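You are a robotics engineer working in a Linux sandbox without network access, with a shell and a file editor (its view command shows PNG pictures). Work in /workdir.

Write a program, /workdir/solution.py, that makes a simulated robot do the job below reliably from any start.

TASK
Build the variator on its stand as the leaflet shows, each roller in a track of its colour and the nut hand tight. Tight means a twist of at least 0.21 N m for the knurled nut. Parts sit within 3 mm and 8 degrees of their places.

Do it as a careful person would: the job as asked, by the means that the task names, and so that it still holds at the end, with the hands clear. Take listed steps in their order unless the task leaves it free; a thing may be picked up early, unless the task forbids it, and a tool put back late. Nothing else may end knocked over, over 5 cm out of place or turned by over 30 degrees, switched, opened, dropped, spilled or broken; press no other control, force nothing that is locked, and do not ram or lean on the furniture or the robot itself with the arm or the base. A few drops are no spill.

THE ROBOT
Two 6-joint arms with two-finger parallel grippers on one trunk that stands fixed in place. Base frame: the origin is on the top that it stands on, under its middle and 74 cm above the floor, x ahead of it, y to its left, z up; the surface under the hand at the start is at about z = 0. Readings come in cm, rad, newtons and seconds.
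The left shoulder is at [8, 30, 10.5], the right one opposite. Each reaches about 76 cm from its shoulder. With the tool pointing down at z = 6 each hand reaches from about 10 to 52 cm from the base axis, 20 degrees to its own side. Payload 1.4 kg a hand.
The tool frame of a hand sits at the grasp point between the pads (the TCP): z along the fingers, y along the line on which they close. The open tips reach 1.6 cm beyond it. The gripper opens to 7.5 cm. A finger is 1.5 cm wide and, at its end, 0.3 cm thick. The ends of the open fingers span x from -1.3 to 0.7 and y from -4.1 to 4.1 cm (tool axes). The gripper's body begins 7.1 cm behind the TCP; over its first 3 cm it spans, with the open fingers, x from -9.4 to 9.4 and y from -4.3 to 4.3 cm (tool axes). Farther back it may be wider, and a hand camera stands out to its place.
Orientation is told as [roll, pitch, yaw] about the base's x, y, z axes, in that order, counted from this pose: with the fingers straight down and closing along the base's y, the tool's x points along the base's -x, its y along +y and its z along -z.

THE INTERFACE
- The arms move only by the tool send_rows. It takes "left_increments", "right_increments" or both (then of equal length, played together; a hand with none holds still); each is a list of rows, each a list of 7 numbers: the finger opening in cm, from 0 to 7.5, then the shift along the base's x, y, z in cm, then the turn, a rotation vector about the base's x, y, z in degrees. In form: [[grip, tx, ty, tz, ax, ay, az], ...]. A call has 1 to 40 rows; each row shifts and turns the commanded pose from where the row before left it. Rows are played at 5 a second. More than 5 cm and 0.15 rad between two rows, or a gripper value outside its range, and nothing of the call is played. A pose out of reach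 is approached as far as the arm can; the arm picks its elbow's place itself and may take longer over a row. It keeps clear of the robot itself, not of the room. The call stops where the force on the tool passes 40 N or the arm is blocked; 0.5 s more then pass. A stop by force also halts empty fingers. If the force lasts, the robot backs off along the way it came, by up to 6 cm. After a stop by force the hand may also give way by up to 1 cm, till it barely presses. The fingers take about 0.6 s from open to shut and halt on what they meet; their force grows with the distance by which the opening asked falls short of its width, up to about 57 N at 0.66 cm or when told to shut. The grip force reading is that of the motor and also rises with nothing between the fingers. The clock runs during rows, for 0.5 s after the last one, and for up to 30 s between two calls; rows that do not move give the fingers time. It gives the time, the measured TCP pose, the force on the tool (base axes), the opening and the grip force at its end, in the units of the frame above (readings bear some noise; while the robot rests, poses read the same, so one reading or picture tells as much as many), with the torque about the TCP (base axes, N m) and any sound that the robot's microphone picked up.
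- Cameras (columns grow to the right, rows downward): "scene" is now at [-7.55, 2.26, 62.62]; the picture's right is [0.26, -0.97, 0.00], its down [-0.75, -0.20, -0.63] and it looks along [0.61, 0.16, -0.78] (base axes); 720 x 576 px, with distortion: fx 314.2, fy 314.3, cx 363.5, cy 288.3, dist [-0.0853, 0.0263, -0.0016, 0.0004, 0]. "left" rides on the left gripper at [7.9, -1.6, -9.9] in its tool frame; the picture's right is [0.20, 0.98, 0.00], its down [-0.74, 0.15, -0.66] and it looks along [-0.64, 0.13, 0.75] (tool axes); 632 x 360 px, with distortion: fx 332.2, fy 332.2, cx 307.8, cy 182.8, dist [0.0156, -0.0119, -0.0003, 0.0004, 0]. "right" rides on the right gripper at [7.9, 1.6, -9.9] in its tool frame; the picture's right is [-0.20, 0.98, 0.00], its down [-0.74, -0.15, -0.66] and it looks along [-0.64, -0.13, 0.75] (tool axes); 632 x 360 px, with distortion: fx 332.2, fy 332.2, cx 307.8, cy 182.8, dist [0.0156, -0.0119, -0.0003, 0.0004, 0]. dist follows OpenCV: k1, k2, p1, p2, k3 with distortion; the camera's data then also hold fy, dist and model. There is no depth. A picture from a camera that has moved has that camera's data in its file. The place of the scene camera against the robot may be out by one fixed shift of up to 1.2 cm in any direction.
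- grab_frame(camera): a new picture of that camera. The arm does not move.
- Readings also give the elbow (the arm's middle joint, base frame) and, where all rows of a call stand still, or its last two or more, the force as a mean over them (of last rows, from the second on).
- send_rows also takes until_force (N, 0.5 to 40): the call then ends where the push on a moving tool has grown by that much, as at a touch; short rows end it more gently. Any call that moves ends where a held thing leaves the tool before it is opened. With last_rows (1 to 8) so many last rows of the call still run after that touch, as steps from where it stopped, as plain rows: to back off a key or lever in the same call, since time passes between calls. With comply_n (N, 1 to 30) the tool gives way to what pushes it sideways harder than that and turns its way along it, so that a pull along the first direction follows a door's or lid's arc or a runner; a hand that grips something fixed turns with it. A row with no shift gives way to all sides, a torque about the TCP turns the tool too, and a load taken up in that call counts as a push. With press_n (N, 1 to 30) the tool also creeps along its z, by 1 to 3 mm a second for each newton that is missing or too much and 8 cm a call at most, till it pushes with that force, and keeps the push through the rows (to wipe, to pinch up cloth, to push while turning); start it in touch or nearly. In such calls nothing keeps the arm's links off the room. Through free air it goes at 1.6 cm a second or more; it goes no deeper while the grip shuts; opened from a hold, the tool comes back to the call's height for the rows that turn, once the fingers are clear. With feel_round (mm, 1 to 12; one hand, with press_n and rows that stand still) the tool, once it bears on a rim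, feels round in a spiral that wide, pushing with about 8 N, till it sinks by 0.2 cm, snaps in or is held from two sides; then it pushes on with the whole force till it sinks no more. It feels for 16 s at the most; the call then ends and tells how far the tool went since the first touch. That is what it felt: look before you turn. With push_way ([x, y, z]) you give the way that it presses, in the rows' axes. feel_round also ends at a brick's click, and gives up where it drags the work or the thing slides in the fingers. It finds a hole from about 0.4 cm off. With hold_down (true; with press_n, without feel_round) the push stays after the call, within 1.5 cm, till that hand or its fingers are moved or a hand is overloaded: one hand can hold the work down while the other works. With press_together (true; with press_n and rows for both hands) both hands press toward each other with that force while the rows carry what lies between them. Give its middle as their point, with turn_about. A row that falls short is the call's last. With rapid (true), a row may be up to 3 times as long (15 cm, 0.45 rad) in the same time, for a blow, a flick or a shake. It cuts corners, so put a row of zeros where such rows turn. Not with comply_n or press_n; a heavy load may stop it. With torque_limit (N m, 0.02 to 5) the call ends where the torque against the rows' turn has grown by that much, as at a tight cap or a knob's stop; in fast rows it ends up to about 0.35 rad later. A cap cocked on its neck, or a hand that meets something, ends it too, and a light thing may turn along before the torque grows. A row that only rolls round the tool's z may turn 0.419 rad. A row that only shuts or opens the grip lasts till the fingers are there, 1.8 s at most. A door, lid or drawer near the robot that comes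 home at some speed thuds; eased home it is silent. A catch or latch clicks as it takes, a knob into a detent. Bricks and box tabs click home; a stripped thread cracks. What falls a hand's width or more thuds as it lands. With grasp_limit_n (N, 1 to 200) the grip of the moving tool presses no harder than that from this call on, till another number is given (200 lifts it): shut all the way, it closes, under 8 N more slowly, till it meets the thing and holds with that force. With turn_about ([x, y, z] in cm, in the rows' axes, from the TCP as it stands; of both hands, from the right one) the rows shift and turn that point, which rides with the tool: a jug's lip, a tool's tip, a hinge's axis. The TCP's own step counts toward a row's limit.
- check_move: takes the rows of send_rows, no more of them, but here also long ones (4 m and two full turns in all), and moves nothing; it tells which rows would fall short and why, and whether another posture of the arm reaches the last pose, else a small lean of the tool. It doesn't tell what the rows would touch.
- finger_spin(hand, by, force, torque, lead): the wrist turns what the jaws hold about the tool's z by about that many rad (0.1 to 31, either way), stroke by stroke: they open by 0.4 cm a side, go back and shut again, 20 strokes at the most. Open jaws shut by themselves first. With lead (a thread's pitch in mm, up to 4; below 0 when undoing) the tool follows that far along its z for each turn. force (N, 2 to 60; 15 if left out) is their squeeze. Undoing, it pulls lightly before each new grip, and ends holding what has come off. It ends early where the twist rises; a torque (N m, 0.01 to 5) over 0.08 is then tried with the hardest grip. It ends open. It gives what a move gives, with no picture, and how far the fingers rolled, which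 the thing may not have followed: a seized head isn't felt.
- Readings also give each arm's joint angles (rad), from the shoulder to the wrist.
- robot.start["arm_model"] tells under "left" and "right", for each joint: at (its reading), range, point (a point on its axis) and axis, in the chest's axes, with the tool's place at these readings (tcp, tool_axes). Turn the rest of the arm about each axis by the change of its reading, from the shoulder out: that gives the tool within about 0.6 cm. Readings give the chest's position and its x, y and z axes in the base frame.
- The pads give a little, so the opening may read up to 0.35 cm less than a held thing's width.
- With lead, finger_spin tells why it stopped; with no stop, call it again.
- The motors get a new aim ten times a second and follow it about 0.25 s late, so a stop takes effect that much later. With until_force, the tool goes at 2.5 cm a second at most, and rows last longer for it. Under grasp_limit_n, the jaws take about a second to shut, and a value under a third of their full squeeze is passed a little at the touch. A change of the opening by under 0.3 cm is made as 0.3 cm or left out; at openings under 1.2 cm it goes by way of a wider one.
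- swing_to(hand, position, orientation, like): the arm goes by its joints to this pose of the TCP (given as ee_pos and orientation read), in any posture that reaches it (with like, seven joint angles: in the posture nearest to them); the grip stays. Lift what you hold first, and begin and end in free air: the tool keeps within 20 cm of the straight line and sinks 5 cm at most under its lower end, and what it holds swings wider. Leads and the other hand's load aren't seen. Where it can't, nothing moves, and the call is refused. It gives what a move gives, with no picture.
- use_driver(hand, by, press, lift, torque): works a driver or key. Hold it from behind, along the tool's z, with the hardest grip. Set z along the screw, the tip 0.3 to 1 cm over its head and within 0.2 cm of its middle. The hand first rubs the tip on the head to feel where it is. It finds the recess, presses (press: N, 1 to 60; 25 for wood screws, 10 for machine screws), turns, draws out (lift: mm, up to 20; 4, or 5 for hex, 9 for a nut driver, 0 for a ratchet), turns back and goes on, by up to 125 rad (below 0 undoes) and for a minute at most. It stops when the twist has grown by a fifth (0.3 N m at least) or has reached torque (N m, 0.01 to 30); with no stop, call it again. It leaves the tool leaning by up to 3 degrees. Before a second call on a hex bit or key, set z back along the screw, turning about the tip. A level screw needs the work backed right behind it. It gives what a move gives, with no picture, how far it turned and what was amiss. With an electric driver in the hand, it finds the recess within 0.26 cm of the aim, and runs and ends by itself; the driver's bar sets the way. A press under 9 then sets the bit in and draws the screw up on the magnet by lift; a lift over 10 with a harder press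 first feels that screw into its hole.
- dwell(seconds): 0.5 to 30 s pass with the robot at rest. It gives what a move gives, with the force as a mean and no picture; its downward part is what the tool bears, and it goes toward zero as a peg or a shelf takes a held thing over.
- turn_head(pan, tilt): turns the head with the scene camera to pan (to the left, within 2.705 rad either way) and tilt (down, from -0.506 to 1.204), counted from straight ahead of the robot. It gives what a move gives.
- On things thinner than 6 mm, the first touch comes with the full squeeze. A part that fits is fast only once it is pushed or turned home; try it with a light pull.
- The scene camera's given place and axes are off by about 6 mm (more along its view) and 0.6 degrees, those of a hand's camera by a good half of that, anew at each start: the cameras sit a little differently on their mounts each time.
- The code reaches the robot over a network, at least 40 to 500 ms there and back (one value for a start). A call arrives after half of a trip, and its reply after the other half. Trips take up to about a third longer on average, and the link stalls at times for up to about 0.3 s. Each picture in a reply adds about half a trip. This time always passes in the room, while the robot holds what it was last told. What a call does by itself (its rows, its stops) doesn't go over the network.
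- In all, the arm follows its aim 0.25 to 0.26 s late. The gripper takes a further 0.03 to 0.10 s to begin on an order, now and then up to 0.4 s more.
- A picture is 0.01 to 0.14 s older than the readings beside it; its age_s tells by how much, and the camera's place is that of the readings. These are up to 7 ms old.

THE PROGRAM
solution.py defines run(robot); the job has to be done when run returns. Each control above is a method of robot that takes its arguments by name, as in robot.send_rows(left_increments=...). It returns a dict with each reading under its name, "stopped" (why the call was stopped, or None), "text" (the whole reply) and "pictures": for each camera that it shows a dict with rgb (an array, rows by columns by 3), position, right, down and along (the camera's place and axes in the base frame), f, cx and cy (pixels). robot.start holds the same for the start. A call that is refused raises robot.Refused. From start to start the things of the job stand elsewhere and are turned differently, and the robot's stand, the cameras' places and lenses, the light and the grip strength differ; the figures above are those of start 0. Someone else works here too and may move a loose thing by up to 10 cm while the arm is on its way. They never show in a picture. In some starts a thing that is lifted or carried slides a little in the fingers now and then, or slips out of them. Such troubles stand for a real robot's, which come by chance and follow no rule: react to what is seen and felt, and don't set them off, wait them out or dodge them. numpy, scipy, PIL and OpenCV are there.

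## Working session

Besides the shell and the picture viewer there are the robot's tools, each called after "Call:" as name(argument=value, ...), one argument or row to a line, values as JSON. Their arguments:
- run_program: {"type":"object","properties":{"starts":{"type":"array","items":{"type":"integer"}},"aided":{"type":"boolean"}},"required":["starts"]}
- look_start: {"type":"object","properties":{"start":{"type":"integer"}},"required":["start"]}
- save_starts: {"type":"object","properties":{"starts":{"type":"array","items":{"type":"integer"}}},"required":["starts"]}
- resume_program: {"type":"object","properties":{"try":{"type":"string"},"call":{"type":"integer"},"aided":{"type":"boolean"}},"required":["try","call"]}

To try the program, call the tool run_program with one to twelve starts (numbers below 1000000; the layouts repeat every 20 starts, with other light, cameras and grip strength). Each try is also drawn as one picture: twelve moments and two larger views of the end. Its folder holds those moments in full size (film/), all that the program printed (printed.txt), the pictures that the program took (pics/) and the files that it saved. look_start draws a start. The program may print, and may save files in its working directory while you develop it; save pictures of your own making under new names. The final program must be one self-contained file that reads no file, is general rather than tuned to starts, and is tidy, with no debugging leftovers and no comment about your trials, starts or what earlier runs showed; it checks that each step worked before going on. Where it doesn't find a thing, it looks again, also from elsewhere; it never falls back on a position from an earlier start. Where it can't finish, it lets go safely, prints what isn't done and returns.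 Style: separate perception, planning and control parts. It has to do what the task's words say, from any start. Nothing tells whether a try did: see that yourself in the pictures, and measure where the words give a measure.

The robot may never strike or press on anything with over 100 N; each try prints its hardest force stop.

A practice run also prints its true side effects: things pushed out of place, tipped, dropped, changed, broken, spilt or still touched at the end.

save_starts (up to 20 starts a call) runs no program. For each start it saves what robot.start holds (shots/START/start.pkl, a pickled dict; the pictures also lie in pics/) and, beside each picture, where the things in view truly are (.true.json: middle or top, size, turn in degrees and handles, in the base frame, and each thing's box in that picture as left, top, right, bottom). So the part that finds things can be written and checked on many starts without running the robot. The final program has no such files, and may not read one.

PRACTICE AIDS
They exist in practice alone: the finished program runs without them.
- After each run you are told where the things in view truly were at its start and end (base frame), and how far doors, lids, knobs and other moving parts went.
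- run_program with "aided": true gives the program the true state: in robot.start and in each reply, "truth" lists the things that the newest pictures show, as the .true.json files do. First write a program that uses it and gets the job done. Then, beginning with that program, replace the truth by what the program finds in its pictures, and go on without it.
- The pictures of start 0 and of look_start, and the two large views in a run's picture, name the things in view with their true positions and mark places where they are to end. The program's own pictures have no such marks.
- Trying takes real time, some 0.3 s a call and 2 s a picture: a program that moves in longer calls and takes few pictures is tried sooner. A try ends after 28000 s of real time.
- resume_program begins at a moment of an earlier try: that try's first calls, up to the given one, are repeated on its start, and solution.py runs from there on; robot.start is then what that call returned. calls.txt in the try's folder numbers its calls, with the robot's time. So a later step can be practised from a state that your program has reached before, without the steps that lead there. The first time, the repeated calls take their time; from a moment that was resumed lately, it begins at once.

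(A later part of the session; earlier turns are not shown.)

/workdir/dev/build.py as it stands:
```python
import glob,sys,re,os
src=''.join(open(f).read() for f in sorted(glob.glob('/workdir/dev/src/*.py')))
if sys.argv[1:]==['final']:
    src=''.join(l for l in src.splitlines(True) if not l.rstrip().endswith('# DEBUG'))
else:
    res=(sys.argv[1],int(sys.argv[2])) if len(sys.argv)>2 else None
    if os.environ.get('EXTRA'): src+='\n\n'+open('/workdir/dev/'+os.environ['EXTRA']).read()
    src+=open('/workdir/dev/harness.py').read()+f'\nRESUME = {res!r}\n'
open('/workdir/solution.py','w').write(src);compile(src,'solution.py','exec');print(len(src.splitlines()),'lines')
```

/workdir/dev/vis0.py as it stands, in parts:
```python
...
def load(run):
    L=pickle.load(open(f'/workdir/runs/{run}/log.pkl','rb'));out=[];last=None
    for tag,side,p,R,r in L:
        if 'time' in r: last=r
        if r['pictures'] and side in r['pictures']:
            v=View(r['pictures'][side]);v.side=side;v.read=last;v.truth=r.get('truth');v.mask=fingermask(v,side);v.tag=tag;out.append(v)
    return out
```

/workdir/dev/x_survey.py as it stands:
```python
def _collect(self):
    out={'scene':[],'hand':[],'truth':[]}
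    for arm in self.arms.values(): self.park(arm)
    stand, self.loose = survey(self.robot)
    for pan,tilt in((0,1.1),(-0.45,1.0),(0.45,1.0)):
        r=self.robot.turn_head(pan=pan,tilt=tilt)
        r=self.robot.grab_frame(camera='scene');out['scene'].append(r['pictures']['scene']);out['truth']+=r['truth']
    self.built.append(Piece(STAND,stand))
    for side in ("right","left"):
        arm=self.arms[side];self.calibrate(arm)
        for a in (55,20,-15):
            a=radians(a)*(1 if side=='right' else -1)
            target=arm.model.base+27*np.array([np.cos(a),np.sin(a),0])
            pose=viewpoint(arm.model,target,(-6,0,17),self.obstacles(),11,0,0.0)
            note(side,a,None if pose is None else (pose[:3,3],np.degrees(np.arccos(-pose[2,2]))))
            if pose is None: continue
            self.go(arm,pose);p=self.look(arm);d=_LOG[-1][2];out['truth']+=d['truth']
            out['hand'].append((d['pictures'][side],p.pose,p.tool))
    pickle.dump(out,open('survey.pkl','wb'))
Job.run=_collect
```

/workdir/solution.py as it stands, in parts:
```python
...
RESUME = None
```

Call:
run_program(
  starts=[20,21,22,23,24,25,26,27,28,29],
  aided=true,
)

```text
start 20: the program ran to its end; ended at 111 s after 50 calls; force stops 0; side effects: none; picture: runs/007_start20/film.png
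truly, at the start (base frame, cm): variator stand middle [25.8, 12.2, 4.6], turned -86.0 degrees; steel bush middle [24.3, 33.2, 2.9], turned -179.0 degrees; pulley face middle [35.7, 33.9, 3.9], turned -90.0 degrees; ramp plate middle [14.7, 42.6, 2.2], turned 30.0 degrees; red roller middle [39.5, -6.9, 1.9], turned -2.0 degrees; blue roller middle [32.5, -6.6, 1.9], turned -2.0 degrees; red roller middle [39.2, -13.9, 1.9], turned -2.0 degrees; blue roller middle [32.2, -13.6, 1.9], turned -2.0 degrees; red roller middle [38.9, -20.9, 1.9], turned -2.0 degrees; blue roller middle [31.9, -20.6, 1.9], turned -2.0 degrees; slide piece middle [21.7, -2.1, 1.7], turned 19.0 degrees; slide piece middle [16.4, -6.8, 1.7], turned 126.0 degrees; slide piece middle [24.6, -12.8, 1.7], turned -124.0 degrees; knurled nut middle [21.0, -18.2, 1.7], turned -92.0 degrees; pulley parts board middle [29.2, 38.4, 1.8], turned -90.0 degrees; roller parts board middle [29.6, -15.0, 0.8], turned -92.0 degrees
truly, at the end (base frame, cm): variator stand middle [25.8, 12.2, 4.6], turned -86.0 degrees; steel bush middle [24.3, 33.2, 2.9], turned -179.0 degrees; pulley face middle [35.7, 33.9, 3.9], turned -90.0 degrees; red roller middle [39.5, -6.9, 1.9], turned -2.0 degrees; blue roller middle [32.5, -6.6, 1.9], turned -2.0 degrees; red roller middle [39.2, -13.9, 1.9], turned -2.0 degrees; blue roller middle [32.2, -13.6, 1.9], turned -2.0 degrees; red roller middle [38.9, -20.9, 1.9], turned -2.0 degrees; blue roller middle [31.9, -20.6, 1.9], turned -2.0 degrees; slide piece middle [21.7, -2.1, 1.7], turned 19.0 degrees; slide piece middle [16.4, -6.8, 1.7], turned 126.0 degrees; slide piece middle [24.6, -12.8, 1.7], turned -124.0 degrees; knurled nut middle [21.0, -18.2, 1.7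], turned -92.0 degrees; pulley parts board middle [29.2, 38.4, 1.8], turned -90.0 degrees; roller parts board middle [29.6, -15.0, 0.8], turned -92.0 degrees; new brake pad middle [25.0, 63.5, 4.4], turned -90.0 degrees
[12] stand right 0.59 [-0.19  0.65  0.76  0.03  0.    0.  ] #0
[14] stand right 0.59 [ 0.04 -0.11  0.15 -0.01  0.    0.  ] #1
[16] stand right 0.59 [ 0.12 -0.14 -0.19 -0.   -0.    0.  ] #2
[18] stand right 0.61 [ 0.04  0.05  0.05 -0.   -0.    0.  ] #3
[20] stand right 0.65 [ 0.06  0.01  0.02 -0.   -0.   -0.  ] #4
[22] stand right 0.69 [ 0.06 -0.01 -0.04  0.    0.   -0.  ] #5
[24] stand right 0.59 [-0.08  0.03  0.02 -0.    0.    0.  ] #6
[24] calibrated 0.99 [-0.24  0.14  0.93 -0.2  -0.12  1.99 -0.    0.23 -0.15  0.58  0.5   0.  ] [ 0.25 -0.18  0.02] [-0.46 -1.06] [0.03 0.03 0.03 0.04 0.04 0.04]
[24] right 0.96 (array([ 17.19, -13.99,  16.41]), np.float64(4.999999999999919))
[26] right 0.35 (array([ 24.34, -23.32,  16.41]), np.float64(4.999999999999992))
[28] right -0.26 (array([ 24.86, -35.06,  16.41]), np.float64(4.999999999999919))
[33] stand left 0.55 [ 0.48 -0.65  0.3  -0.01 -0.02  0.  ] #7
[35] stand left 0.59 [-0.04  0.03 -0.09  0.   -0.   -0.  ] #8
[37] stand left 0.55 [ 0.04 -0.22  0.19 -0.01 -0.    0.  ] #9
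[39] stand left 0.54 [ 0.08  0.08 -0.01  0.01  0.01 -0.  ] #10
[41] stand left 0.57 [-0.    0.07 -0.    0.   -0.    0.  ] #11
[43] stand left 0.62 [-0.06  0.05 -0.02 -0.   -0.    0.  ] #12
[45] stand left 0.53 [-0.12  0.16  0.06  0.    0.01 -0.  ] #13
[45] calibrated 1.4 [-0.3   0.34 -0.03  0.93 -1.14 -0.36 -0.    0.08  0.3   1.08  0.45 -0.  ] [ 0.5   0.44 -0.16] [ 0.31 -0.76] [0.07 0.08 0.03 0.06 0.04 0.04]
[45] left -0.96 (array([18.03, 12.8 , 17.  ]), np.float64(0.0))
[47] left -0.35 (array([25.71, 22.82, 17.  ]), np.float64(8.537736462515939e-07))
[49] left 0.26 (array([26.26, 35.44, 17.  ]), np.float64(0.0))
real 132 cpu 10 calls 51

start 21: the program ran to its end; ended at 98 s after 50 calls; force stops 0; side effects: none; picture: runs/007_start21/film.png
truly, at the start (base frame, cm): variator stand middle [27.6, -7.2, 4.6], turned -88.0 degrees; steel bush middle [22.4, 12.9, 2.9], turned -138.0 degrees; pulley face middle [43.6, 5.7, 3.5], turned -88.0 degrees; ramp plate middle [25.2, 30.1, 2.0], turned -39.0 degrees; red roller middle [45.5, -24.0, 1.9], turned 0.0 degrees; blue roller middle [38.5, -24.0, 1.9], turned 0.0 degrees; red roller middle [45.5, -31.0, 1.9], turned 0.0 degrees; blue roller middle [38.5, -31.0, 1.9], turned 0.0 degrees; red roller middle [45.5, -38.0, 1.9], turned 0.0 degrees; blue roller middle [38.5, -38.0, 1.9], turned 0.0 degrees; slide piece middle [33.1, -36.7, 1.7], turned 52.0 degrees; slide piece middle [27.8, -28.9, 1.7], turned 46.0 degrees; slide piece middle [27.4, -35.0, 1.7], turned 165.0 degrees; knurled nut middle [30.3, -42.5, 1.7], turned 64.0 degrees; roller parts board middle [36.0, -32.5, 0.8], turned -90.0 degrees; pulley parts board middle [36.0, 16.5, 1.8], turned -90.0 degrees
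truly, at the end (base frame, cm): variator stand middle [27.6, -7.2, 4.6], turned -88.0 degrees; steel bush middle [22.4, 12.9, 2.9], turned -138.0 degrees; pulley face middle [43.6, 5.7, 3.5], turned -88.0 degrees; ramp plate middle [25.2, 30.1, 2.0], turned -39.0 degrees; red roller middle [45.5, -24.0, 1.9], turned 0.0 degrees; blue roller middle [38.5, -24.0, 1.9], turned 0.0 degrees; red roller middle [45.5, -31.0, 1.9], turned 0.0 degrees; blue roller middle [38.5, -31.0, 1.9], turned 0.0 degrees; red roller middle [45.5, -38.0, 1.9], turned 0.0 degrees; blue roller middle [38.5, -38.0, 1.9], turned 0.0 degrees; slide piece middle [33.1, -36.7, 1.7], turned 52.0 degrees; slide piece middle [27.8, -28.9, 1.7], turned 46.0 degrees; slide piece middle [27.4, -35.0, 1.7], turned 165.0 degrees; knurled nut middle [30.3, -42.5, 1.7], turned 64.0 degrees; new brake pad middle [30.0, 43.5, 4.4], turned -90.0 degrees; new pad pin middle [23.7, 45.8, 2.7], turned 35.0 degrees
[12] stand right 0.55 [ 0.62 -0.62  0.22 -0.03 -0.02  0.  ] #0
[14] stand right 0.57 [ 0.26  0.17  0.16  0.01 -0.01  0.  ] #1
[16] stand right 0.58 [-0.02 -0.2  -0.01  0.    0.01 -0.  ] #2
[18] stand right 0.57 [ 0.04 -0.01 -0.01 -0.    0.   -0.  ] #3
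[20] stand right 0.56 [ 0.1   0.06  0.12  0.   -0.    0.  ] #4
[22] stand right 0.58 [ 0.03 -0.06 -0.06  0.    0.   -0.  ] #5
[24] stand right 0.55 [-0.08 -0.06  0.02 -0.    0.    0.  ] #6
[24] calibrated 1.2 [-0.31  0.01  0.28 -0.65 -3.24 -2.19  0.    0.16  0.06  0.81  0.48 -0.  ] [ 0.24 -0.56 -0.07] [-0.54 -0.7 ] [0.03 0.02 0.01 0.04 0.03 0.03]
[24] right 0.96 (array([ 17.23, -13.99,  16.41]), np.float64(4.999999999999919))
[26] right 0.35 (array([ 24.38, -23.32,  16.41]), np.float64(4.999999999999992))
[28] right -0.26 (array([ 24.9 , -35.06,  16.41]), np.float64(4.999999999999992))
[33] stand left 0.54 [-0.19 -0.37  0.47 -0.03  0.01 -0.  ] #7
[35] stand left 0.58 [-0.14  0.36 -0.13  0.02  0.01  0.  ] #8
[37] stand left 0.54 [ 0.04 -0.01 -0.06 -0.01  0.   -0.  ] #9
[39] stand left 0.55 [-0.09 -0.03 -0.08  0.    0.01 -0.  ] #10
[41] stand left 0.57 [-0.07 -0.12  0.06 -0.   -0.    0.  ] #11
[43] stand left 0.6 [ 0.06 -0.07  0.04 -0.   -0.   -0.  ] #12
[45] stand left 0.56 [ 0.08  0.01  0.02 -0.    0.    0.  ] #13
[45] calibrated 1.2 [ 0.   -0.02  0.51  0.13  0.31 -4.22 -0.    0.06 -0.03  0.53  0.71 -0.  ] [ 0.09 -0.14  0.01] [ 0.51 -0.36] [0.07 0.06 0.02 0.03 0.03 0.05]
[45] left -0.96 (array([17.23, 13.99, 16.41]), np.float64(4.999999999999919))
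[47] left -0.35 (array([25.75, 22.82, 17.  ]), np.float64(8.537736462515939e-07))
[49] left 0.26 (array([26.3 , 35.44, 17.  ]), np.float64(8.537736462515939e-07))
real 125 cpu 9 calls 51

start 22: the program ran to its end; ended at 107 s after 50 calls; force stops 0; side effects: none; picture: runs/007_start22/film.png
truly, at the start (base frame, cm): variator stand middle [26.3, 6.7, 4.6], turned -86.0 degrees; steel bush middle [21.0, 28.2, 2.9], turned -83.0 degrees; pulley face middle [37.0, 27.1, 3.5], turned -46.0 degrees; ramp plate middle [33.2, 46.3, 2.0], turned 29.0 degrees; red roller middle [45.5, -9.0, 1.9], turned 0.0 degrees; blue roller middle [38.5, -9.0, 1.9], turned 0.0 degrees; red roller middle [45.5, -16.0, 1.9], turned 0.0 degrees; blue roller middle [38.5, -16.0, 1.9], turned 0.0 degrees; red roller middle [45.5, -23.0, 1.9], turned 0.0 degrees; blue roller middle [38.5, -23.0, 1.9], turned 0.0 degrees; slide piece middle [34.5, -17.3, 1.7], turned 37.0 degrees; slide piece middle [29.6, -8.5, 1.7], turned -107.0 degrees; slide piece middle [15.1, -16.7, 0.8], turned 101.0 degrees; knurled nut middle [23.9, -20.1, 1.7], turned 169.0 degrees; pulley parts board middle [36.0, 31.5, 1.8], turned -90.0 degrees; roller parts board middle [36.0, -17.5, 0.8], turned -90.0 degrees
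truly, at the end (base frame, cm): variator stand middle [26.3, 6.7, 4.6], turned -86.0 degrees; steel bush middle [21.0, 28.2, 2.9], turned -83.0 degrees; pulley face middle [37.0, 27.1, 3.5], turned -46.0 degrees; ramp plate middle [33.2, 46.3, 2.0], turned 29.0 degrees; red roller middle [45.5, -9.0, 1.9], turned 0.0 degrees; blue roller middle [38.5, -9.0, 1.9], turned 0.0 degrees; red roller middle [45.5, -16.0, 1.9], turned 0.0 degrees; blue roller middle [38.5, -16.0, 1.9], turned 0.0 degrees; red roller middle [45.5, -23.0, 1.9], turned 0.0 degrees; blue roller middle [38.5, -23.0, 1.9], turned 0.0 degrees; slide piece middle [34.5, -17.3, 1.7], turned 37.0 degrees; slide piece middle [29.6, -8.5, 1.7], turned -107.0 degrees; slide piece middle [15.1, -16.7, 0.8], turned 101.0 degrees; knurled nut middle [23.9, -20.1, 1.7], turned 169.0 degrees; pulley parts board middle [36.0, 31.5, 1.8], turned -90.0 degrees; roller parts board middle [36.0, -17.5, 0.8], turned -90.0 degrees
[12] stand right 0.62 [-0.31  1.65  1.08  0.06 -0.01  0.  ] #0
[14] stand right 0.6 [ 0.08 -0.01  0.14  0.   -0.    0.  ] #1
[16] stand right 0.63 [ 0.16 -0.25 -0.04 -0.    0.   -0.  ] #2
[18] stand right 0.64 [ 0.06  0.05  0.1  -0.   -0.   -0.  ] #3
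[20] stand right 0.66 [-0.01  0.03  0.07  0.   -0.    0.  ] #4
[22] stand right 0.72 [ 0.02  0.   -0.07  0.    0.   -0.  ] #5
[24] stand right 0.61 [-0.04  0.05  0.01 -0.   -0.   -0.  ] #6
[24] calibrated 1.16 [-0.57  0.27  1.1   1.62 -0.35 -0.06 -0.    0.23 -0.16  0.53  0.42 -0.  ] [ 0.94  0.09 -0.02] [-0.6  -1.15] [0.03 0.03 0.02 0.01 0.05 0.04]
[24] right 0.96 (array([ 18.07, -12.79,  17.  ]), np.float64(0.0))
[26] right 0.35 (array([ 25.75, -22.81,  17.  ]), np.float64(8.537736462515939e-07))
[28] right -0.26 (array([ 26.3 , -35.43,  17.  ]), np.float64(0.0))
[33] stand left 0.58 [ 0.17  0.77 -0.05  0.02  0.01 -0.  ] #7
[35] stand left 0.61 [-0.08  0.2  -0.08  0.01  0.01 -0.  ] #8
[37] stand left 0.58 [ 0.21 -0.05 -0.04 -0.01 -0.   -0.  ] #9
[39] stand left 0.59 [ 0.04  0.06 -0.03  0.    0.01  0.  ] #10
[41] stand left 0.57 [ 0.02 -0.01  0.05  0.   -0.    0.  ] #11
[43] stand left 0.65 [-0.02  0.02  0.01  0.   -0.    0.  ] #12
[45] stand left 0.58 [-0.01  0.11  0.06  0.    0.   -0.  ] #13
[45] calibrated 1.23 [ 0.08 -0.14 -0.08 -1.35 -1.08 -1.88 -0.    0.11  0.1   0.83  0.5  -0.  ] [-0.43  0.25 -0.1 ] [ 0.31 -0.39] [0.05 0.05 0.02 0.03 0.03 0.04]
[45] left -0.96 (array([17.23, 14.  , 16.41]), np.float64(4.999999999999919))
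[47] left -0.35 (array([24.38, 23.33, 16.41]), np.float64(4.999999999999992))
[49] left 0.26 (array([24.9 , 35.07, 16.41]), np.float64(4.999999999999919))
real 129 cpu 10 calls 51

start 23: the program ran to its end; ended at 103 s after 50 calls; force stops 0; side effects: none; picture: runs/007_start23/film.png
truly, at the start (base frame, cm): variator stand middle [24.9, 12.0, 4.6], turned -93.0 degrees; steel bush middle [26.0, 29.8, 2.9], turned 167.0 degrees; pulley face middle [37.5, 32.0, 3.9], turned -90.0 degrees; ramp plate middle [15.3, 41.3, 2.0], turned 163.0 degrees; red roller middle [40.5, -4.0, 1.9], turned 0.0 degrees; blue roller middle [33.5, -4.0, 1.9], turned 0.0 degrees; red roller middle [40.5, -11.0, 1.9], turned 0.0 degrees; blue roller middle [33.5, -11.0, 1.9], turned 0.0 degrees; red roller middle [40.5, -18.0, 1.9], turned 0.0 degrees; blue roller middle [33.5, -18.0, 1.9], turned 0.0 degrees; slide piece middle [29.2, -0.5, 1.7], turned -47.0 degrees; slide piece middle [16.0, -3.9, 1.7], turned 129.0 degrees; slide piece middle [24.9, -19.2, 1.7], turned -18.0 degrees; knurled nut middle [20.5, -15.2, 1.7], turned 33.0 degrees; pulley parts board middle [31.0, 36.5, 1.8], turned -90.0 degrees; roller parts board middle [31.0, -12.5, 0.8], turned -90.0 degrees
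truly, at the end (base frame, cm): variator stand middle [24.9, 12.0, 4.6], turned -93.0 degrees; steel bush middle [26.0, 29.8, 2.9], turned 167.0 degrees; pulley face middle [37.5, 32.0, 3.9], turned -90.0 degrees; ramp plate middle [15.3, 41.3, 2.0], turned 163.0 degrees; red roller middle [40.5, -4.0, 1.9], turned 0.0 degrees; blue roller middle [33.5, -4.0, 1.9], turned 0.0 degrees; red roller middle [40.5, -11.0, 1.9], turned 0.0 degrees; blue roller middle [33.5, -11.0, 1.9], turned 0.0 degrees; red roller middle [40.5, -18.0, 1.9], turned 0.0 degrees; blue roller middle [33.5, -18.0, 1.9], turned 0.0 degrees; slide piece middle [29.2, -0.5, 1.7], turned -47.0 degrees; slide piece middle [16.0, -3.9, 1.7], turned 129.0 degrees; slide piece middle [24.9, -19.2, 1.7], turned -18.0 degrees; knurled nut middle [20.5, -15.2, 1.7], turned 33.0 degrees; pulley parts board middle [31.0, 36.5, 1.8], turned -90.0 degrees; roller parts board middle [31.0, -12.5, 0.8], turned -90.0 degrees
[12] stand right 0.59 [-0.32  0.39  0.54  0.01  0.02  0.  ] #0
[14] stand right 0.59 [-0.12 -0.17  0.09 -0.01  0.01 -0.  ] #1
[16] stand right 0.6 [ 0.17 -0.   -0.05  0.01 -0.01  0.  ] #2
[18] stand right 0.62 [ 0.04  0.06 -0.   -0.   -0.   -0.  ] #3
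[20] stand right 0.65 [ 0.13  0.06  0.05  0.   -0.    0.  ] #4
[22] stand right 0.68 [ 0.1   0.04 -0.06  0.    0.   -0.  ] #5
[24] stand right 0.59 [-0.05  0.02  0.03 -0.    0.    0.  ] #6
[24] calibrated 1.32 [-0.04 -0.07  0.96 -0.61  0.85  2.57  0.    0.22 -0.11  0.63  0.54  0.  ] [-0.   -0.15  0.06] [-0.41 -0.82] [0.01 0.01 0.01 0.05 0.08 0.04]
[24] right 0.96 (array([ 17.21, -13.97,  16.41]), np.float64(4.999999999999919))
[26] right 0.35 (array([ 24.36, -23.3 ,  16.41]), np.float64(4.999999999999992))
[28] right -0.26 (array([ 24.88, -35.04,  16.41]), np.float64(4.999999999999919))
[33] stand left 0.59 [ 0.32 -0.33  0.35 -0.01 -0.01 -0.  ] #7
[35] stand left 0.61 [-0.35  0.24 -0.13  0.01  0.01  0.  ] #8
[37] stand left 0.59 [-0.16 -0.12  0.11 -0.01  0.    0.  ] #9
[39] stand left 0.58 [0.11 0.04 0.02 0.   0.01 0.  ] #10
[41] stand left 0.58 [ 0.    0.03 -0.03  0.   -0.    0.  ] #11
[43] stand left 0.64 [ 0.    0.1  -0.01  0.   -0.   -0.  ] #12
[45] stand left 0.56 [-0.12  0.19  0.01  0.    0.01  0.  ] #13
[45] calibrated 2.07 [-0.18  0.32 -0.17  0.56 -1.18 -2.21 -0.   -0.16  0.28  0.92  0.51 -0.  ] [ 0.43  0.18 -0.18] [ 0.49 -0.64] [0.06 0.05 0.02 0.06 0.05 0.03]
[45] left -0.96 (array([18.05, 12.82, 17.  ]), np.float64(0.0))
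[47] left -0.35 (array([25.73, 22.84, 17.  ]), np.float64(8.537736462515939e-07))
[49] left 0.26 (array([26.28, 35.46, 17.  ]), np.float64(0.0))
real 134 cpu 11 calls 51

start 24: the program ran to its end; ended at 104 s after 50 calls; force stops 0; side effects: none; picture: runs/007_start24/film.png
truly, at the start (base frame, cm): variator stand middle [28.5, 7.0, 4.6], turned -90.0 degrees; steel bush middle [25.0, 28.0, 2.9], turned 94.0 degrees; pulley face middle [39.9, 24.4, 3.6], turned 80.0 degrees; ramp plate middle [22.3, 38.8, 2.2], turned -59.0 degrees; red roller middle [45.5, -9.0, 1.9], turned 0.0 degrees; blue roller middle [38.5, -9.0, 1.9], turned 0.0 degrees; red roller middle [45.5, -16.0, 1.9], turned 0.0 degrees; blue roller middle [38.5, -16.0, 1.9], turned 0.0 degrees; red roller middle [45.5, -23.0, 1.9], turned 0.0 degrees; blue roller middle [38.5, -23.0, 1.9], turned 0.0 degrees; slide piece middle [52.7, -27.5, 0.8], turned 100.0 degrees; slide piece middle [30.8, -36.4, 0.8], turned -49.0 degrees; slide piece middle [25.3, -25.3, 1.7], turned 35.0 degrees; knurled nut middle [20.6, -16.1, 1.7], turned -42.0 degrees; pulley parts board middle [35.8, 33.9, 1.8], turned -91.0 degrees; roller parts board middle [36.0, -17.5, 0.8], turned -90.0 degrees
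truly, at the end (base frame, cm): variator stand middle [28.5, 7.0, 4.6], turned -90.0 degrees; steel bush middle [25.0, 28.0, 2.9], turned 94.0 degrees; pulley face middle [39.9, 24.4, 3.6], turned 80.0 degrees; ramp plate middle [22.3, 38.8, 2.2], turned -59.0 degrees; red roller middle [45.5, -9.0, 1.9], turned 0.0 degrees; blue roller middle [38.5, -9.0, 1.9], turned 0.0 degrees; red roller middle [45.5, -16.0, 1.9], turned 0.0 degrees; blue roller middle [38.5, -16.0, 1.9], turned 0.0 degrees; red roller middle [45.5, -23.0, 1.9], turned 0.0 degrees; blue roller middle [38.5, -23.0, 1.9], turned 0.0 degrees; slide piece middle [52.7, -27.5, 0.8], turned 100.0 degrees; slide piece middle [30.8, -36.4, 0.8], turned -49.0 degrees; slide piece middle [25.3, -25.3, 1.7], turned 35.0 degrees; knurled nut middle [20.6, -16.1, 1.7], turned -42.0 degrees; pulley parts board middle [35.8, 33.9, 1.8], turned -91.0 degrees; roller parts board middle [36.0, -17.5, 0.8], turned -90.0 degrees
[12] stand right 0.63 [-0.64  2.48  0.87  0.06 -0.02 -0.  ] #0
[14] stand right 0.61 [ 0.02 -0.02  0.04 -0.    0.01  0.  ] #1
[16] stand right 0.62 [ 0.13 -0.2   0.11  0.   -0.01  0.  ] #2
[18] stand right 0.62 [ 0.05 -0.02  0.   -0.01 -0.    0.  ] #3
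[20] stand right 0.66 [0.01 0.05 0.07 0.   0.   0.  ] #4
[22] stand right 0.72 [ 0.07 -0.05 -0.06  0.    0.    0.  ] #5
[24] stand right 0.64 [-0.02  0.04  0.04  0.    0.   -0.  ] #6
[24] calibrated 1.54 [-0.7  -0.09  1.06  2.96  0.58  2.61  0.    0.17 -0.15  0.46  0.5  -0.  ] [ 1.15  0.1  -0.08] [-0.19 -0.46] [0.04 0.03 0.02 0.07 0.04 0.04]
[24] right 0.96 (array([ 18.04, -12.81,  17.  ]), np.float64(8.537736462515939e-07))
[26] right 0.35 (array([ 25.72, -22.83,  17.  ]), np.float64(8.537736462515939e-07))
[28] right -0.26 (array([ 26.27, -35.45,  17.  ]), np.float64(0.0))
[33] stand left 0.59 [-1.49  0.91 -0.47 -0.01  0.11 -0.  ] #7
[35] stand left 0.6 [-0.13  0.13  0.11  0.01  0.01 -0.  ] #8
[37] stand left 0.6 [-0.06  0.04 -0.06 -0.01  0.    0.  ] #9
[39] stand left 0.6 [ 0.01  0.05  0.02  0.01  0.   -0.  ] #10
[41] stand left 0.58 [ 0.07  0.1   0.02  0.   -0.   -0.  ] #11
[43] stand left 0.65 [-0.01  0.08 -0.06 -0.    0.    0.  ] #12
[45] stand left 0.58 [ 0.05  0.06 -0.01  0.   -0.    0.  ] #13
[45] calibrated 0.98 [ 0.89 -0.32 -0.24 -3.47  4.   -2.82 -0.    0.16  0.03  0.56  0.5  -0.  ] [-1.66 -0.58 -0.13] [ 0.05 -0.4 ] [0.04 0.03 0.01 0.04 0.05 0.02]
[45] left -0.96 (array([17.2 , 13.98, 16.41]), np.float64(4.999999999999992))
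[47] left -0.35 (array([24.35, 23.31, 16.41]), np.float64(4.999999999999992))
[49] left 0.26 (array([24.87, 35.05, 16.41]), np.float64(4.999999999999919))
real 135 cpu 9 calls 51

start 25: the program ran to its end; ended at 109 s after 50 calls; force stops 0; side effects: none; picture: runs/007_start25/film.png
truly, at the start (base frame, cm): variator stand middle [22.5, 11.5, 4.6], turned -87.0 degrees; steel bush middle [19.0, 28.0, 2.9], turned 105.0 degrees; pulley face middle [38.7, 10.0, 2.5], turned 95.0 degrees; ramp plate middle [20.7, 46.2, 2.2], turned -170.0 degrees; red roller middle [40.5, -4.0, 1.9], turned 0.0 degrees; blue roller middle [33.5, -4.0, 1.9], turned 0.0 degrees; red roller middle [40.5, -11.0, 1.9], turned 0.0 degrees; blue roller middle [33.5, -11.0, 1.9], turned 0.0 degrees; red roller middle [40.5, -18.0, 1.9], turned 0.0 degrees; blue roller middle [33.5, -18.0, 1.9], turned 0.0 degrees; slide piece middle [29.0, -12.5, 1.7], turned -2.0 degrees; slide piece middle [24.7, -3.2, 1.7], turned 45.0 degrees; slide piece middle [21.9, -14.2, 1.7], turned -132.0 degrees; knurled nut middle [16.0, -13.4, 1.7], turned -90.0 degrees; pulley parts board middle [28.6, 35.4, 1.8], turned -88.0 degrees; variator leaflet middle [57.4, 17.4, 13.3], turned -89.0 degrees
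truly, at the end (base frame, cm): variator stand middle [22.5, 11.5, 4.6], turned -87.0 degrees; steel bush middle [19.0, 28.0, 2.9], turned 105.0 degrees; pulley face middle [38.7, 10.0, 2.5], turned 95.0 degrees; ramp plate middle [20.7, 46.2, 2.2], turned -170.0 degrees; red roller middle [40.5, -4.0, 1.9], turned 0.0 degrees; blue roller middle [33.5, -4.0, 1.9], turned 0.0 degrees; red roller middle [40.5, -11.0, 1.9], turned 0.0 degrees; blue roller middle [33.5, -11.0, 1.9], turned 0.0 degrees; red roller middle [40.5, -18.0, 1.9], turned 0.0 degrees; blue roller middle [33.5, -18.0, 1.9], turned 0.0 degrees; slide piece middle [29.0, -12.5, 1.7], turned -2.0 degrees; slide piece middle [24.7, -3.2, 1.7], turned 45.0 degrees; slide piece middle [21.9, -14.2, 1.7], turned -132.0 degrees; knurled nut middle [16.0, -13.4, 1.7], turned -90.0 degrees; pulley parts board middle [28.6, 35.4, 1.8], turned -88.0 degrees; roller parts board middle [31.0, -12.5, 0.8], turned -90.0 degrees
[12] stand right 0.51 [-1.   -0.41  1.17  0.03  0.04 -0.  ] #0
[14] stand right 0.61 [ 0.43  0.54 -0.52  0.01 -0.   -0.  ] #1
[16] stand right 0.61 [ 0.26  0.21 -0.62 -0.01  0.01 -0.  ] #2
[18] stand right 0.63 [ 0.12  0.15  0.12  0.   -0.    0.  ] #3
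[20] stand right 0.7 [-0.05  0.17  0.05  0.   -0.    0.  ] #4
[22] stand right 0.72 [0.13 0.06 0.03 0.   0.   0.  ] #5
[24] stand right 0.62 [-0.02  0.06  0.03  0.   -0.   -0.  ] #6
[24] calibrated 10.69 [ 0.13  0.06  0.6  -0.48  1.41 -2.64 -0.    0.28 -0.11  0.69  0.41  0.  ] [-0.    0.23  0.06] [-0.43 -0.99] [0.03 0.02 0.01 0.04 0.02 0.03]
[24] right 0.96 (array([ 17.21, -14.  ,  16.41]), np.float64(4.999999999999919))
[26] right 0.35 (array([ 24.36, -23.33,  16.41]), np.float64(4.999999999999992))
[28] right -0.26 (array([ 24.88, -35.07,  16.41]), np.float64(4.999999999999919))
[33] stand left 0.56 [ 0.76  0.28  0.23  0.03 -0.02 -0.  ] #7
[35] stand left 0.6 [-0.2  -0.12 -0.04 -0.02 -0.    0.  ] #8
[37] stand left 0.56 [ 0.06 -0.04  0.02  0.01 -0.   -0.  ] #9
   EXTRA 37 {'left hand out of reach, approached as far as the arm can': "row 27 (row 27: the arm would meet the robot's body; short by 1.1 cm and 0.0 rad)"}
[39] stand left 0.58 [ 0.1   0.11 -0.11  0.01  0.   -0.  ] #10
[41] stand left 0.57 [ 0.03  0.02  0.09  0.   -0.01  0.  ] #11
[43] stand left 0.61 [ 0.1   0.1   0.08 -0.   -0.   -0.  ] #12
[45] stand left 0.55 [-0.04  0.1  -0.04  0.    0.    0.  ] #13
[45] calibrated 1.63 [-0.19 -0.11 -0.02 -1.15 -2.08  3.72  0.    0.11  0.25  0.7   0.52 -0.  ] [-0.18  0.86 -0.15] [ 0.52 -0.53] [0.05 0.04 0.02 0.06 0.01 0.03]
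[45] left -0.96 (array([17.21, 13.98, 16.41]), np.float64(4.999999999999919))
[47] left -0.35 (array([24.36, 23.31, 16.41]), np.float64(4.999999999999992))
[49] left 0.26 (array([24.88, 35.05, 16.41]), np.float64(4.999999999999919))
real 141 cpu 10 calls 51

start 26: the program ran to its end; ended at 107 s after 50 calls; force stops 0; side effects: none; picture: runs/007_start26/film.png
truly, at the start (base frame, cm): variator stand middle [28.5, 7.0, 4.6], turned -90.0 degrees; steel bush middle [22.3, 25.9, 2.9], turned -123.0 degrees; pulley face middle [39.1, 22.3, 3.5], turned -82.0 degrees; ramp plate middle [20.1, 36.9, 2.0], turned -102.0 degrees; red roller middle [45.5, -9.0, 1.9], turned 0.0 degrees; blue roller middle [38.5, -9.0, 1.9], turned 0.0 degrees; red roller middle [45.5, -16.0, 1.9], turned 0.0 degrees; blue roller middle [38.5, -16.0, 1.9], turned 0.0 degrees; red roller middle [45.5, -23.0, 1.9], turned 0.0 degrees; blue roller middle [38.5, -23.0, 1.9], turned 0.0 degrees; slide piece middle [39.1, -27.1, 1.7], turned -11.0 degrees; slide piece middle [30.3, -34.5, 0.8], turned -136.0 degrees; slide piece middle [18.5, -24.8, 0.6], turned -173.0 degrees; knurled nut middle [23.6, -18.9, 1.7], turned -57.0 degrees; pulley parts board middle [36.0, 31.5, 1.8], turned -90.0 degrees; roller parts board middle [36.0, -17.5, 0.8], turned -90.0 degrees
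truly, at the end (base frame, cm): variator stand middle [28.5, 7.0, 4.6], turned -90.0 degrees; steel bush middle [22.3, 25.9, 2.9], turned -123.0 degrees; pulley face middle [39.1, 22.3, 3.5], turned -82.0 degrees; ramp plate middle [20.1, 36.9, 2.0], turned -102.0 degrees; red roller middle [45.5, -9.0, 1.9], turned 0.0 degrees; blue roller middle [38.5, -9.0, 1.9], turned 0.0 degrees; red roller middle [45.5, -16.0, 1.9], turned 0.0 degrees; blue roller middle [38.5, -16.0, 1.9], turned 0.0 degrees; red roller middle [45.5, -23.0, 1.9], turned 0.0 degrees; blue roller middle [38.5, -23.0, 1.9], turned 0.0 degrees; slide piece middle [39.1, -27.1, 1.7], turned -11.0 degrees; slide piece middle [30.3, -34.5, 0.8], turned -136.0 degrees; slide piece middle [18.5, -24.8, 0.6], turned -173.0 degrees; knurled nut middle [23.6, -18.9, 1.7], turned -57.0 degrees; pulley parts board middle [36.0, 31.5, 1.8], turned -90.0 degrees; roller parts board middle [36.0, -17.5, 0.8], turned -90.0 degrees
[12] stand right 0.61 [ 1.21  1.21  0.78  0.   -0.08  0.  ] #0
[14] stand right 0.6 [ 0.14  0.02  0.19 -0.   -0.    0.  ] #1
[16] stand right 0.6 [ 0.19 -0.17  0.01  0.   -0.01  0.  ] #2
[18] stand right 0.61 [ 0.06  0.02  0.07 -0.   -0.   -0.  ] #3
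[20] stand right 0.64 [ 0.09  0.01  0.13 -0.   -0.   -0.  ] #4
[22] stand right 0.71 [ 0.06 -0.02 -0.08  0.    0.    0.  ] #5
[24] stand right 0.63 [-0.04  0.06  0.03  0.   -0.    0.  ] #6
[24] calibrated 1.49 [-0.97 -0.07  0.94  1.3  -4.67  1.9   0.    0.25 -0.18  0.5   0.55  0.  ] [ 0.95 -0.9   0.06] [-0.5 -0.5] [0.02 0.03 0.03 0.05 0.02 0.04]
[24] right 0.96 (array([ 18.04, -12.79,  17.  ]), np.float64(8.537736462515939e-07))
[26] right 0.35 (array([ 25.72, -22.81,  17.  ]), np.float64(8.537736462515939e-07))
[28] right -0.26 (array([ 26.27, -35.43,  17.  ]), np.float64(0.0))
[33] stand left 0.57 [ 0.37 -2.44  1.13 -0.07 -0.05 -0.  ] #7
[35] stand left 0.6 [-0.13  0.21 -0.14  0.01  0.01 -0.  ] #8
[37] stand left 0.58 [-0.   -0.29  0.36 -0.02  0.    0.  ] #9
[39] stand left 0.58 [ 0.06  0.11 -0.05  0.    0.01 -0.  ] #10
[41] stand left 0.57 [-0.05  0.07  0.01  0.   -0.   -0.  ] #11
[43] stand left 0.63 [-0.02 -0.02 -0.03 -0.   -0.   -0.  ] #12
[45] stand left 0.55 [-0.12  0.12  0.02  0.    0.01 -0.  ] #13
[45] calibrated 1.77 [-0.69  0.31  1.33  3.17 -0.33 -2.82  0.    0.02  0.31  0.86  0.54 -0.  ] [ 1.73 -0.04  0.04] [ 0.69 -0.85] [0.07 0.06 0.03 0.07 0.04 0.03]
[45] left -0.96 (array([18.04, 12.81, 17.  ]), np.float64(8.537736462515939e-07))
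[47] left -0.35 (array([25.72, 22.83, 17.  ]), np.float64(8.537736462515939e-07))
[49] left 0.26 (array([26.27, 35.45, 17.  ]), np.float64(0.0))
real 138 cpu 9 calls 51

start 27: the program ran to its end; ended at 110 s after 50 calls; force stops 0; side effects: none; picture: runs/007_start27/film.png
truly, at the start (base frame, cm): variator stand middle [31.0, 7.0, 4.6], turned -97.0 degrees; steel bush middle [24.3, 24.8, 2.9], turned -105.0 degrees; pulley face middle [42.2, 27.7, 3.9], turned -89.0 degrees; ramp plate middle [20.9, 33.3, 2.2], turned -168.0 degrees; red roller middle [45.5, -9.0, 1.9], turned 0.0 degrees; blue roller middle [38.5, -9.0, 1.9], turned 0.0 degrees; red roller middle [45.5, -16.0, 1.9], turned 0.0 degrees; blue roller middle [38.5, -16.0, 1.9], turned 0.0 degrees; red roller middle [45.5, -23.0, 1.9], turned 0.0 degrees; blue roller middle [38.5, -23.0, 1.9], turned 0.0 degrees; slide piece middle [33.3, -30.7, 1.7], turned -15.0 degrees; slide piece middle [24.4, -11.9, 1.7], turned -89.0 degrees; slide piece middle [28.8, -22.9, 1.7], turned 178.0 degrees; knurled nut middle [22.4, -18.1, 1.7], turned -147.0 degrees; pulley parts board middle [35.6, 32.0, 1.8], turned -89.0 degrees; roller parts board middle [36.0, -17.5, 0.8], turned -90.0 degrees
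truly, at the end (base frame, cm): variator stand middle [31.0, 7.0, 4.6], turned -97.0 degrees; steel bush middle [24.3, 24.8, 2.9], turned -105.0 degrees; pulley face middle [42.2, 27.7, 3.9], turned -89.0 degrees; ramp plate middle [20.9, 33.3, 2.2], turned -168.0 degrees; red roller middle [45.5, -9.0, 1.9], turned 0.0 degrees; blue roller middle [38.5, -9.0, 1.9], turned 0.0 degrees; red roller middle [45.5, -16.0, 1.9], turned 0.0 degrees; blue roller middle [38.5, -16.0, 1.9], turned 0.0 degrees; red roller middle [45.5, -23.0, 1.9], turned 0.0 degrees; blue roller middle [38.5, -23.0, 1.9], turned 0.0 degrees; slide piece middle [33.3, -30.7, 1.7], turned -15.0 degrees; slide piece middle [24.4, -11.9, 1.7], turned -89.0 degrees; slide piece middle [28.8, -22.9, 1.7], turned 178.0 degrees; knurled nut middle [22.4, -18.1, 1.7], turned -147.0 degrees; pulley parts board middle [35.6, 32.0, 1.8], turned -89.0 degrees; roller parts board middle [36.0, -17.5, 0.8], turned -90.0 degrees
[12] stand right 0.62 [-0.42  0.2   0.37  0.03  0.03 -0.  ] #0
[14] stand right 0.61 [ 0.11  0.05  0.05  0.   -0.   -0.  ] #1
[16] stand right 0.63 [ 0.07 -0.07 -0.12 -0.    0.01  0.  ] #2
[18] stand right 0.64 [-0.01 -0.02 -0.05 -0.    0.    0.  ] #3
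[20] stand right 0.64 [ 0.11  0.05  0.07  0.   -0.    0.  ] #4
[22] stand right 0.7 [ 0.1  -0.04 -0.04  0.    0.   -0.  ] #5
[24] stand right 0.63 [-0.05  0.04  0.02  0.   -0.    0.  ] #6
[24] calibrated 1.11 [ 0.15 -0.22  0.82 -0.47  1.06 -2.37 -0.    0.26 -0.2   0.58  0.49  0.  ] [-0.08  0.23  0.01] [-0.44 -0.7 ] [0.02 0.03 0.02 0.07 0.09 0.02]
[24] right 0.96 (array([ 17.21, -13.98,  16.41]), np.float64(4.999999999999919))
[26] right 0.35 (array([ 24.36, -23.31,  16.41]), np.float64(4.999999999999992))
[28] right -0.26 (array([ 24.88, -35.05,  16.41]), np.float64(4.999999999999919))
[33] stand left 0.57 [-0.04  1.01 -0.21  0.03  0.03 -0.  ] #7
[35] stand left 0.59 [-0.23  0.24 -0.01  0.01  0.01  0.  ] #8
[37] stand left 0.58 [ 0.13 -0.01 -0.1  -0.01  0.   -0.  ] #9
[39] stand left 0.55 [ 0.07 -0.02 -0.05  0.    0.   -0.  ] #10
[41] stand left 0.57 [ 0.03  0.1  -0.02  0.   -0.    0.  ] #11
[43] stand left 0.62 [ 0.03  0.11  0.05 -0.    0.    0.  ] #12
[45] stand left 0.55 [ 0.04  0.12 -0.01  0.   -0.   -0.  ] #13
[45] calibrated 1.61 [ 0.17  0.24 -0.42 -2.27 -1.01 -1.61 -0.    0.17  0.14  0.72  0.48 -0.  ] [-0.84  0.35 -0.06] [ 0.32 -0.61] [0.05 0.04 0.02 0.07 0.09 0.05]
[45] left -0.96 (array([17.21, 14.  , 16.41]), np.float64(4.999999999999919))
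[47] left -0.35 (array([24.36, 23.33, 16.41]), np.float64(4.999999999999992))
[49] left 0.26 (array([24.88, 35.07, 16.41]), np.float64(4.999999999999919))
real 139 cpu 9 calls 51

start 28: the program ran to its end; ended at 103 s after 50 calls; force stops 0; side effects: none; picture: runs/007_start28/film.png
truly, at the start (base frame, cm): variator stand middle [27.4, -4.3, 4.6], turned -91.0 degrees; steel bush middle [22.1, 14.7, 2.9], turned 8.0 degrees; pulley face middle [44.1, -5.8, 2.5], turned -179.0 degrees; ramp plate middle [21.5, 32.9, 2.0], turned -69.0 degrees; red roller middle [45.5, -19.0, 1.9], turned 0.0 degrees; blue roller middle [38.5, -19.0, 1.9], turned 0.0 degrees; red roller middle [45.5, -26.0, 1.9], turned 0.0 degrees; blue roller middle [38.5, -26.0, 1.9], turned 0.0 degrees; red roller middle [45.5, -33.0, 1.9], turned 0.0 degrees; blue roller middle [38.5, -33.0, 1.9], turned 0.0 degrees; slide piece middle [22.1, -16.0, 1.7], turned 25.0 degrees; slide piece middle [21.3, -20.5, 1.7], turned -177.0 degrees; knurled nut middle [19.8, -27.3, 1.3], turned -42.0 degrees; roller parts board middle [36.0, -27.5, 0.8], turned -90.0 degrees; pulley parts board middle [36.0, 21.5, 1.8], turned -90.0 degrees; pad holder middle [27.5, 51.0, 1.4], turned -90.0 degrees
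truly, at the end (base frame, cm): variator stand middle [27.4, -4.3, 4.6], turned -91.0 degrees; steel bush middle [22.1, 14.7, 2.9], turned 8.0 degrees; pulley face middle [44.1, -5.8, 2.5], turned -179.0 degrees; ramp plate middle [21.5, 32.9, 2.0], turned -69.0 degrees; red roller middle [45.5, -19.0, 1.9], turned 0.0 degrees; blue roller middle [38.5, -19.0, 1.9], turned 0.0 degrees; red roller middle [45.5, -26.0, 1.9], turned 0.0 degrees; blue roller middle [38.5, -26.0, 1.9], turned 0.0 degrees; red roller middle [45.5, -33.0, 1.9], turned 0.0 degrees; blue roller middle [38.5, -33.0, 1.9], turned 0.0 degrees; slide piece middle [22.1, -16.0, 1.7], turned 25.0 degrees; slide piece middle [21.3, -20.5, 1.7], turned -177.0 degrees; slide piece middle [20.8, -37.7, 1.7], turned -51.0 degrees; knurled nut middle [19.8, -27.3, 1.3], turned -42.0 degrees; new brake pad middle [30.0, 48.5, 4.4], turned -90.0 degrees; new pad pin middle [23.7, 50.8, 2.7], turned 35.0 degrees
[12] stand right 0.59 [ 0.19  0.47  0.34  0.01 -0.01 -0.  ] #0
[14] stand right 0.59 [ 0.02  0.04  0.1   0.   -0.   -0.  ] #1
[16] stand right 0.58 [ 0.03 -0.24  0.02 -0.    0.01  0.  ] #2
[18] stand right 0.58 [ 0.09  0.01 -0.02 -0.    0.   -0.  ] #3
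[20] stand right 0.56 [ 0.09  0.04  0.09  0.01 -0.   -0.  ] #4
[22] stand right 0.62 [ 0.04  0.   -0.02  0.    0.   -0.  ] #5
[24] stand right 0.56 [-0.08 -0.08  0.04 -0.   -0.    0.  ] #6
[24] calibrated 1.46 [-0.27 -0.11  0.7   0.05 -0.94 -1.17  0.    0.18  0.09  0.81  0.52 -0.  ] [ 0.4  -0.22 -0.07] [-0.26 -0.72] [0.02 0.03 0.02 0.05 0.06 0.02]
[24] right 0.96 (array([ 17.22, -13.98,  16.41]), np.float64(4.999999999999919))
[26] right 0.35 (array([ 24.37, -23.31,  16.41]), np.float64(4.999999999999992))
[28] right -0.26 (array([ 24.89, -35.05,  16.41]), np.float64(4.999999999999919))
[33] stand left 0.59 [ 0.51  0.63  0.2   0.03 -0.01 -0.  ] #7
[35] stand left 0.63 [-0.12  0.17 -0.    0.    0.   -0.  ] #8
[37] stand left 0.59 [ 0.    0.01  0.02  0.01 -0.01 -0.  ] #9
[39] stand left 0.6 [ 0.16  0.04 -0.14  0.01  0.   -0.  ] #10
[41] stand left 0.59 [ 0.02  0.02 -0.05 -0.   -0.    0.  ] #11
[43] stand left 0.65 [ 0.09  0.07  0.04  0.    0.   -0.  ] #12
[45] stand left 0.6 [ 0.08  0.01 -0.02 -0.    0.    0.  ] #13
[45] calibrated 1.22 [-0.05 -0.11  0.09 -1.62 -1.78  0.97  0.    0.19  0.09  0.6   0.61 -0.  ] [-0.24  0.53 -0.03] [ 0.5 -0.4] [0.04 0.04 0.01 0.07 0.07 0.04]
[45] left -0.96 (array([17.22, 14.  , 16.41]), np.float64(4.999999999999919))
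[47] left -0.35 (array([24.37, 23.33, 16.41]), np.float64(4.999999999999992))
[49] left 0.26 (array([24.89, 35.07, 16.41]), np.float64(4.999999999999919))
real 129 cpu 10 calls 51

start 29: the program ran to its end; ended at 106 s after 50 calls; force stops 0; side effects: none; picture: runs/007_start29/film.png
truly, at the start (base frame, cm): variator stand middle [30.0, 11.7, 4.6], turned 93.0 degrees; steel bush middle [23.7, 30.4, 2.9], turned 41.0 degrees; pulley face middle [40.5, 31.7, 3.9], turned -88.0 degrees; ramp plate middle [27.4, 50.9, 2.0], turned -122.0 degrees; red roller middle [45.5, -4.0, 1.9], turned 0.0 degrees; blue roller middle [38.5, -4.0, 1.9], turned 0.0 degrees; red roller middle [45.5, -11.0, 1.9], turned 0.0 degrees; blue roller middle [38.5, -11.0, 1.9], turned 0.0 degrees; red roller middle [45.5, -18.0, 1.9], turned 0.0 degrees; blue roller middle [38.5, -18.0, 1.9], turned 0.0 degrees; slide piece middle [38.5, -23.6, 1.7], turned 147.0 degrees; slide piece middle [29.4, -6.7, 1.7], turned -153.0 degrees; slide piece middle [25.2, -12.9, 1.7], turned 92.0 degrees; knurled nut middle [25.3, -18.7, 1.7], turned 178.0 degrees; pulley parts board middle [33.8, 35.9, 1.8], turned -88.0 degrees; roller parts board middle [36.0, -12.5, 0.8], turned -90.0 degrees
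truly, at the end (base frame, cm): variator stand middle [30.0, 11.7, 4.6], turned 93.0 degrees; steel bush middle [23.7, 30.4, 2.9], turned 41.0 degrees; pulley face middle [40.5, 31.7, 3.9], turned -88.0 degrees; ramp plate middle [27.4, 50.9, 2.0], turned -122.0 degrees; red roller middle [45.5, -4.0, 1.9], turned 0.0 degrees; blue roller middle [38.5, -4.0, 1.9], turned 0.0 degrees; red roller middle [45.5, -11.0, 1.9], turned 0.0 degrees; blue roller middle [38.5, -11.0, 1.9], turned 0.0 degrees; red roller middle [45.5, -18.0, 1.9], turned 0.0 degrees; blue roller middle [38.5, -18.0, 1.9], turned 0.0 degrees; slide piece middle [38.5, -23.6, 1.7], turned 147.0 degrees; slide piece middle [29.4, -6.7, 1.7], turned -153.0 degrees; slide piece middle [25.2, -12.9, 1.7], turned 92.0 degrees; knurled nut middle [25.3, -18.7, 1.7], turned 178.0 degrees; pulley parts board middle [33.8, 35.9, 1.8], turned -88.0 degrees; roller parts board middle [36.0, -12.5, 0.8], turned -90.0 degrees
[12] stand right 0.64 [-0.22  1.89  0.83  0.05 -0.02  0.  ] #0
[14] stand right 0.61 [ 0.11 -0.11  0.   -0.   -0.   -0.  ] #1
[16] stand right 0.63 [ 0.14 -0.22 -0.01 -0.   -0.    0.  ] #2
[18] stand right 0.67 [ 0.04  0.01 -0.03 -0.   -0.    0.  ] #3
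[20] stand right 0.68 [-0.01  0.07  0.1   0.    0.   -0.  ] #4
[22] stand right 0.72 [ 0.09 -0.01 -0.02  0.    0.   -0.  ] #5
[24] stand right 0.62 [-0.01  0.04  0.04  0.   -0.    0.  ] #6
[24] calibrated 1.78 [-0.44 -0.22  0.77  2.15  0.27  0.99 -0.    0.14 -0.12  0.54  0.41 -0.  ] [ 0.62  0.04 -0.05] [-0.14 -0.26] [0.01 0.03 0.01 0.04 0.06 0.03]
[24] right 0.96 (array([ 18.05, -12.79,  17.  ]), np.float64(0.0))
[26] right 0.35 (array([ 25.73, -22.81,  17.  ]), np.float64(8.537736462515939e-07))
[28] right -0.26 (array([ 26.28, -35.43,  17.  ]), np.float64(0.0))
[33] stand left 0.6 [-0.16  0.22 -0.1   0.01  0.02 -0.  ] #7
[35] stand left 0.61 [-0.    0.03  0.01 -0.   -0.01  0.  ] #8
[37] stand left 0.61 [ 0.08  0.07  0.01  0.   -0.   -0.  ] #9
[39] stand left 0.61 [-0.01  0.01 -0.02  0.    0.   -0.  ] #10
[41] stand left 0.59 [ 0.01 -0.01  0.03  0.   -0.    0.  ] #11
[43] stand left 0.65 [ 0.02  0.08  0.01  0.   -0.    0.  ] #12
[45] stand left 0.56 [-0.09  0.12  0.   -0.    0.   -0.  ] #13
[45] calibrated 1.41 [ 0.12 -0.34 -0.07 -1.14  0.31  1.09  0.    0.04  0.19  0.7   0.52 -0.  ] [-0.5   0.12 -0.11] [ 0.16 -0.08] [0.05 0.04 0.01 0.04 0.04 0.03]
[45] left -0.96 (array([17.21, 14.  , 16.41]), np.float64(4.999999999999919))
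[47] left -0.35 (array([24.36, 23.33, 16.41]), np.float64(4.999999999999992))
[49] left 0.26 (array([24.88, 35.07, 16.41]), np.float64(4.999999999999919))
real 136 cpu 10 calls 51
```

```bash
cd /workdir/dev; cat > harness.py <<'E'


# ---------------- development harness
import pickle, os, time, traceback, sys
np.set_printoptions(precision=2, suppress=True, linewidth=220)
_LOG = []; _SHOW = []; _NOTES = []


def note(*a, show=None):
    _NOTES.append(' '.join(str(x) for x in [f"[{len(_LOG) - 1}]", *[round(float(x), 2) if isinstance(x, (float, np.floating)) else x for x in a], *([f'#{len(_SHOW)}'] if show else [])]))
    if OFFLINE is True: print(_NOTES[-1])
    if show is not None:
        _SHOW.append((a[0], show[0], list(show[0].screens), show[1]) if OFFLINE else None)


class Logged:
    def __init__(self, robot, past):
        self._r = robot; self._past = past; self.Refused = getattr(robot, 'Refused', RuntimeError)
        self.start = past[0] if past else robot.start
        _LOG.append(self.start)

    def __getattr__(self, name):
        def call(**kw):
            k = len(_LOG)
            if k < len(self._past):
                n, _, r = self._past[k]
                if n != name: raise EOFError(f'replay differs at {k}: {n} vs {name}')
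            elif self._r is None: raise EOFError('end of log')
            else: r = getattr(self._r, name)(**kw)
            _LOG.append((name, kw, r))
            if r.get('stopped'): note('   STOPPED', name, r['stopped'])
            extra = [x for x in r if not x.startswith(('left_', 'right_', 'chest', 'head pan', 'left joints', 'right joints')) and x not in ('stopped', 'text', 'time', 'pictures', 'truth', 'taken') and r[x]]
            if extra: note('   EXTRA', name, {x: r[x] for x in extra})
            return r
        return call


_real_run = run
OFFLINE = False


def run(robot):
    past = []
    if RESUME and robot.start.get('time', 1) != 0.0:
        past = pickle.load(open(f'/workdir/runs/{RESUME[0]}/log.pkl', 'rb'))[:RESUME[1] + 1]
    t = time.time(); c = time.process_time()
    try:
        _real_run(Logged(robot, past))
    except Exception:
        traceback.print_exc(file=sys.stdout)
    finally:
        pickle.dump(_LOG, open('log.pkl', 'wb')); open('notes.txt', 'w').write('\n'.join(_NOTES) + '\n')
        print('real', round(time.time() - t), 'cpu', round(time.process_time() - c), 'calls', len(_LOG))
E
sed -i 's/^def _collect(self):/def _collect(self):/' x_survey.py; EXTRA=x_survey.py python build.py; df -h /workdir | tail -1; du -sh ../runs
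```

```text
1236 lines
/dev/vda        252G  2.1G   80G   3% /
646M	../runs
```

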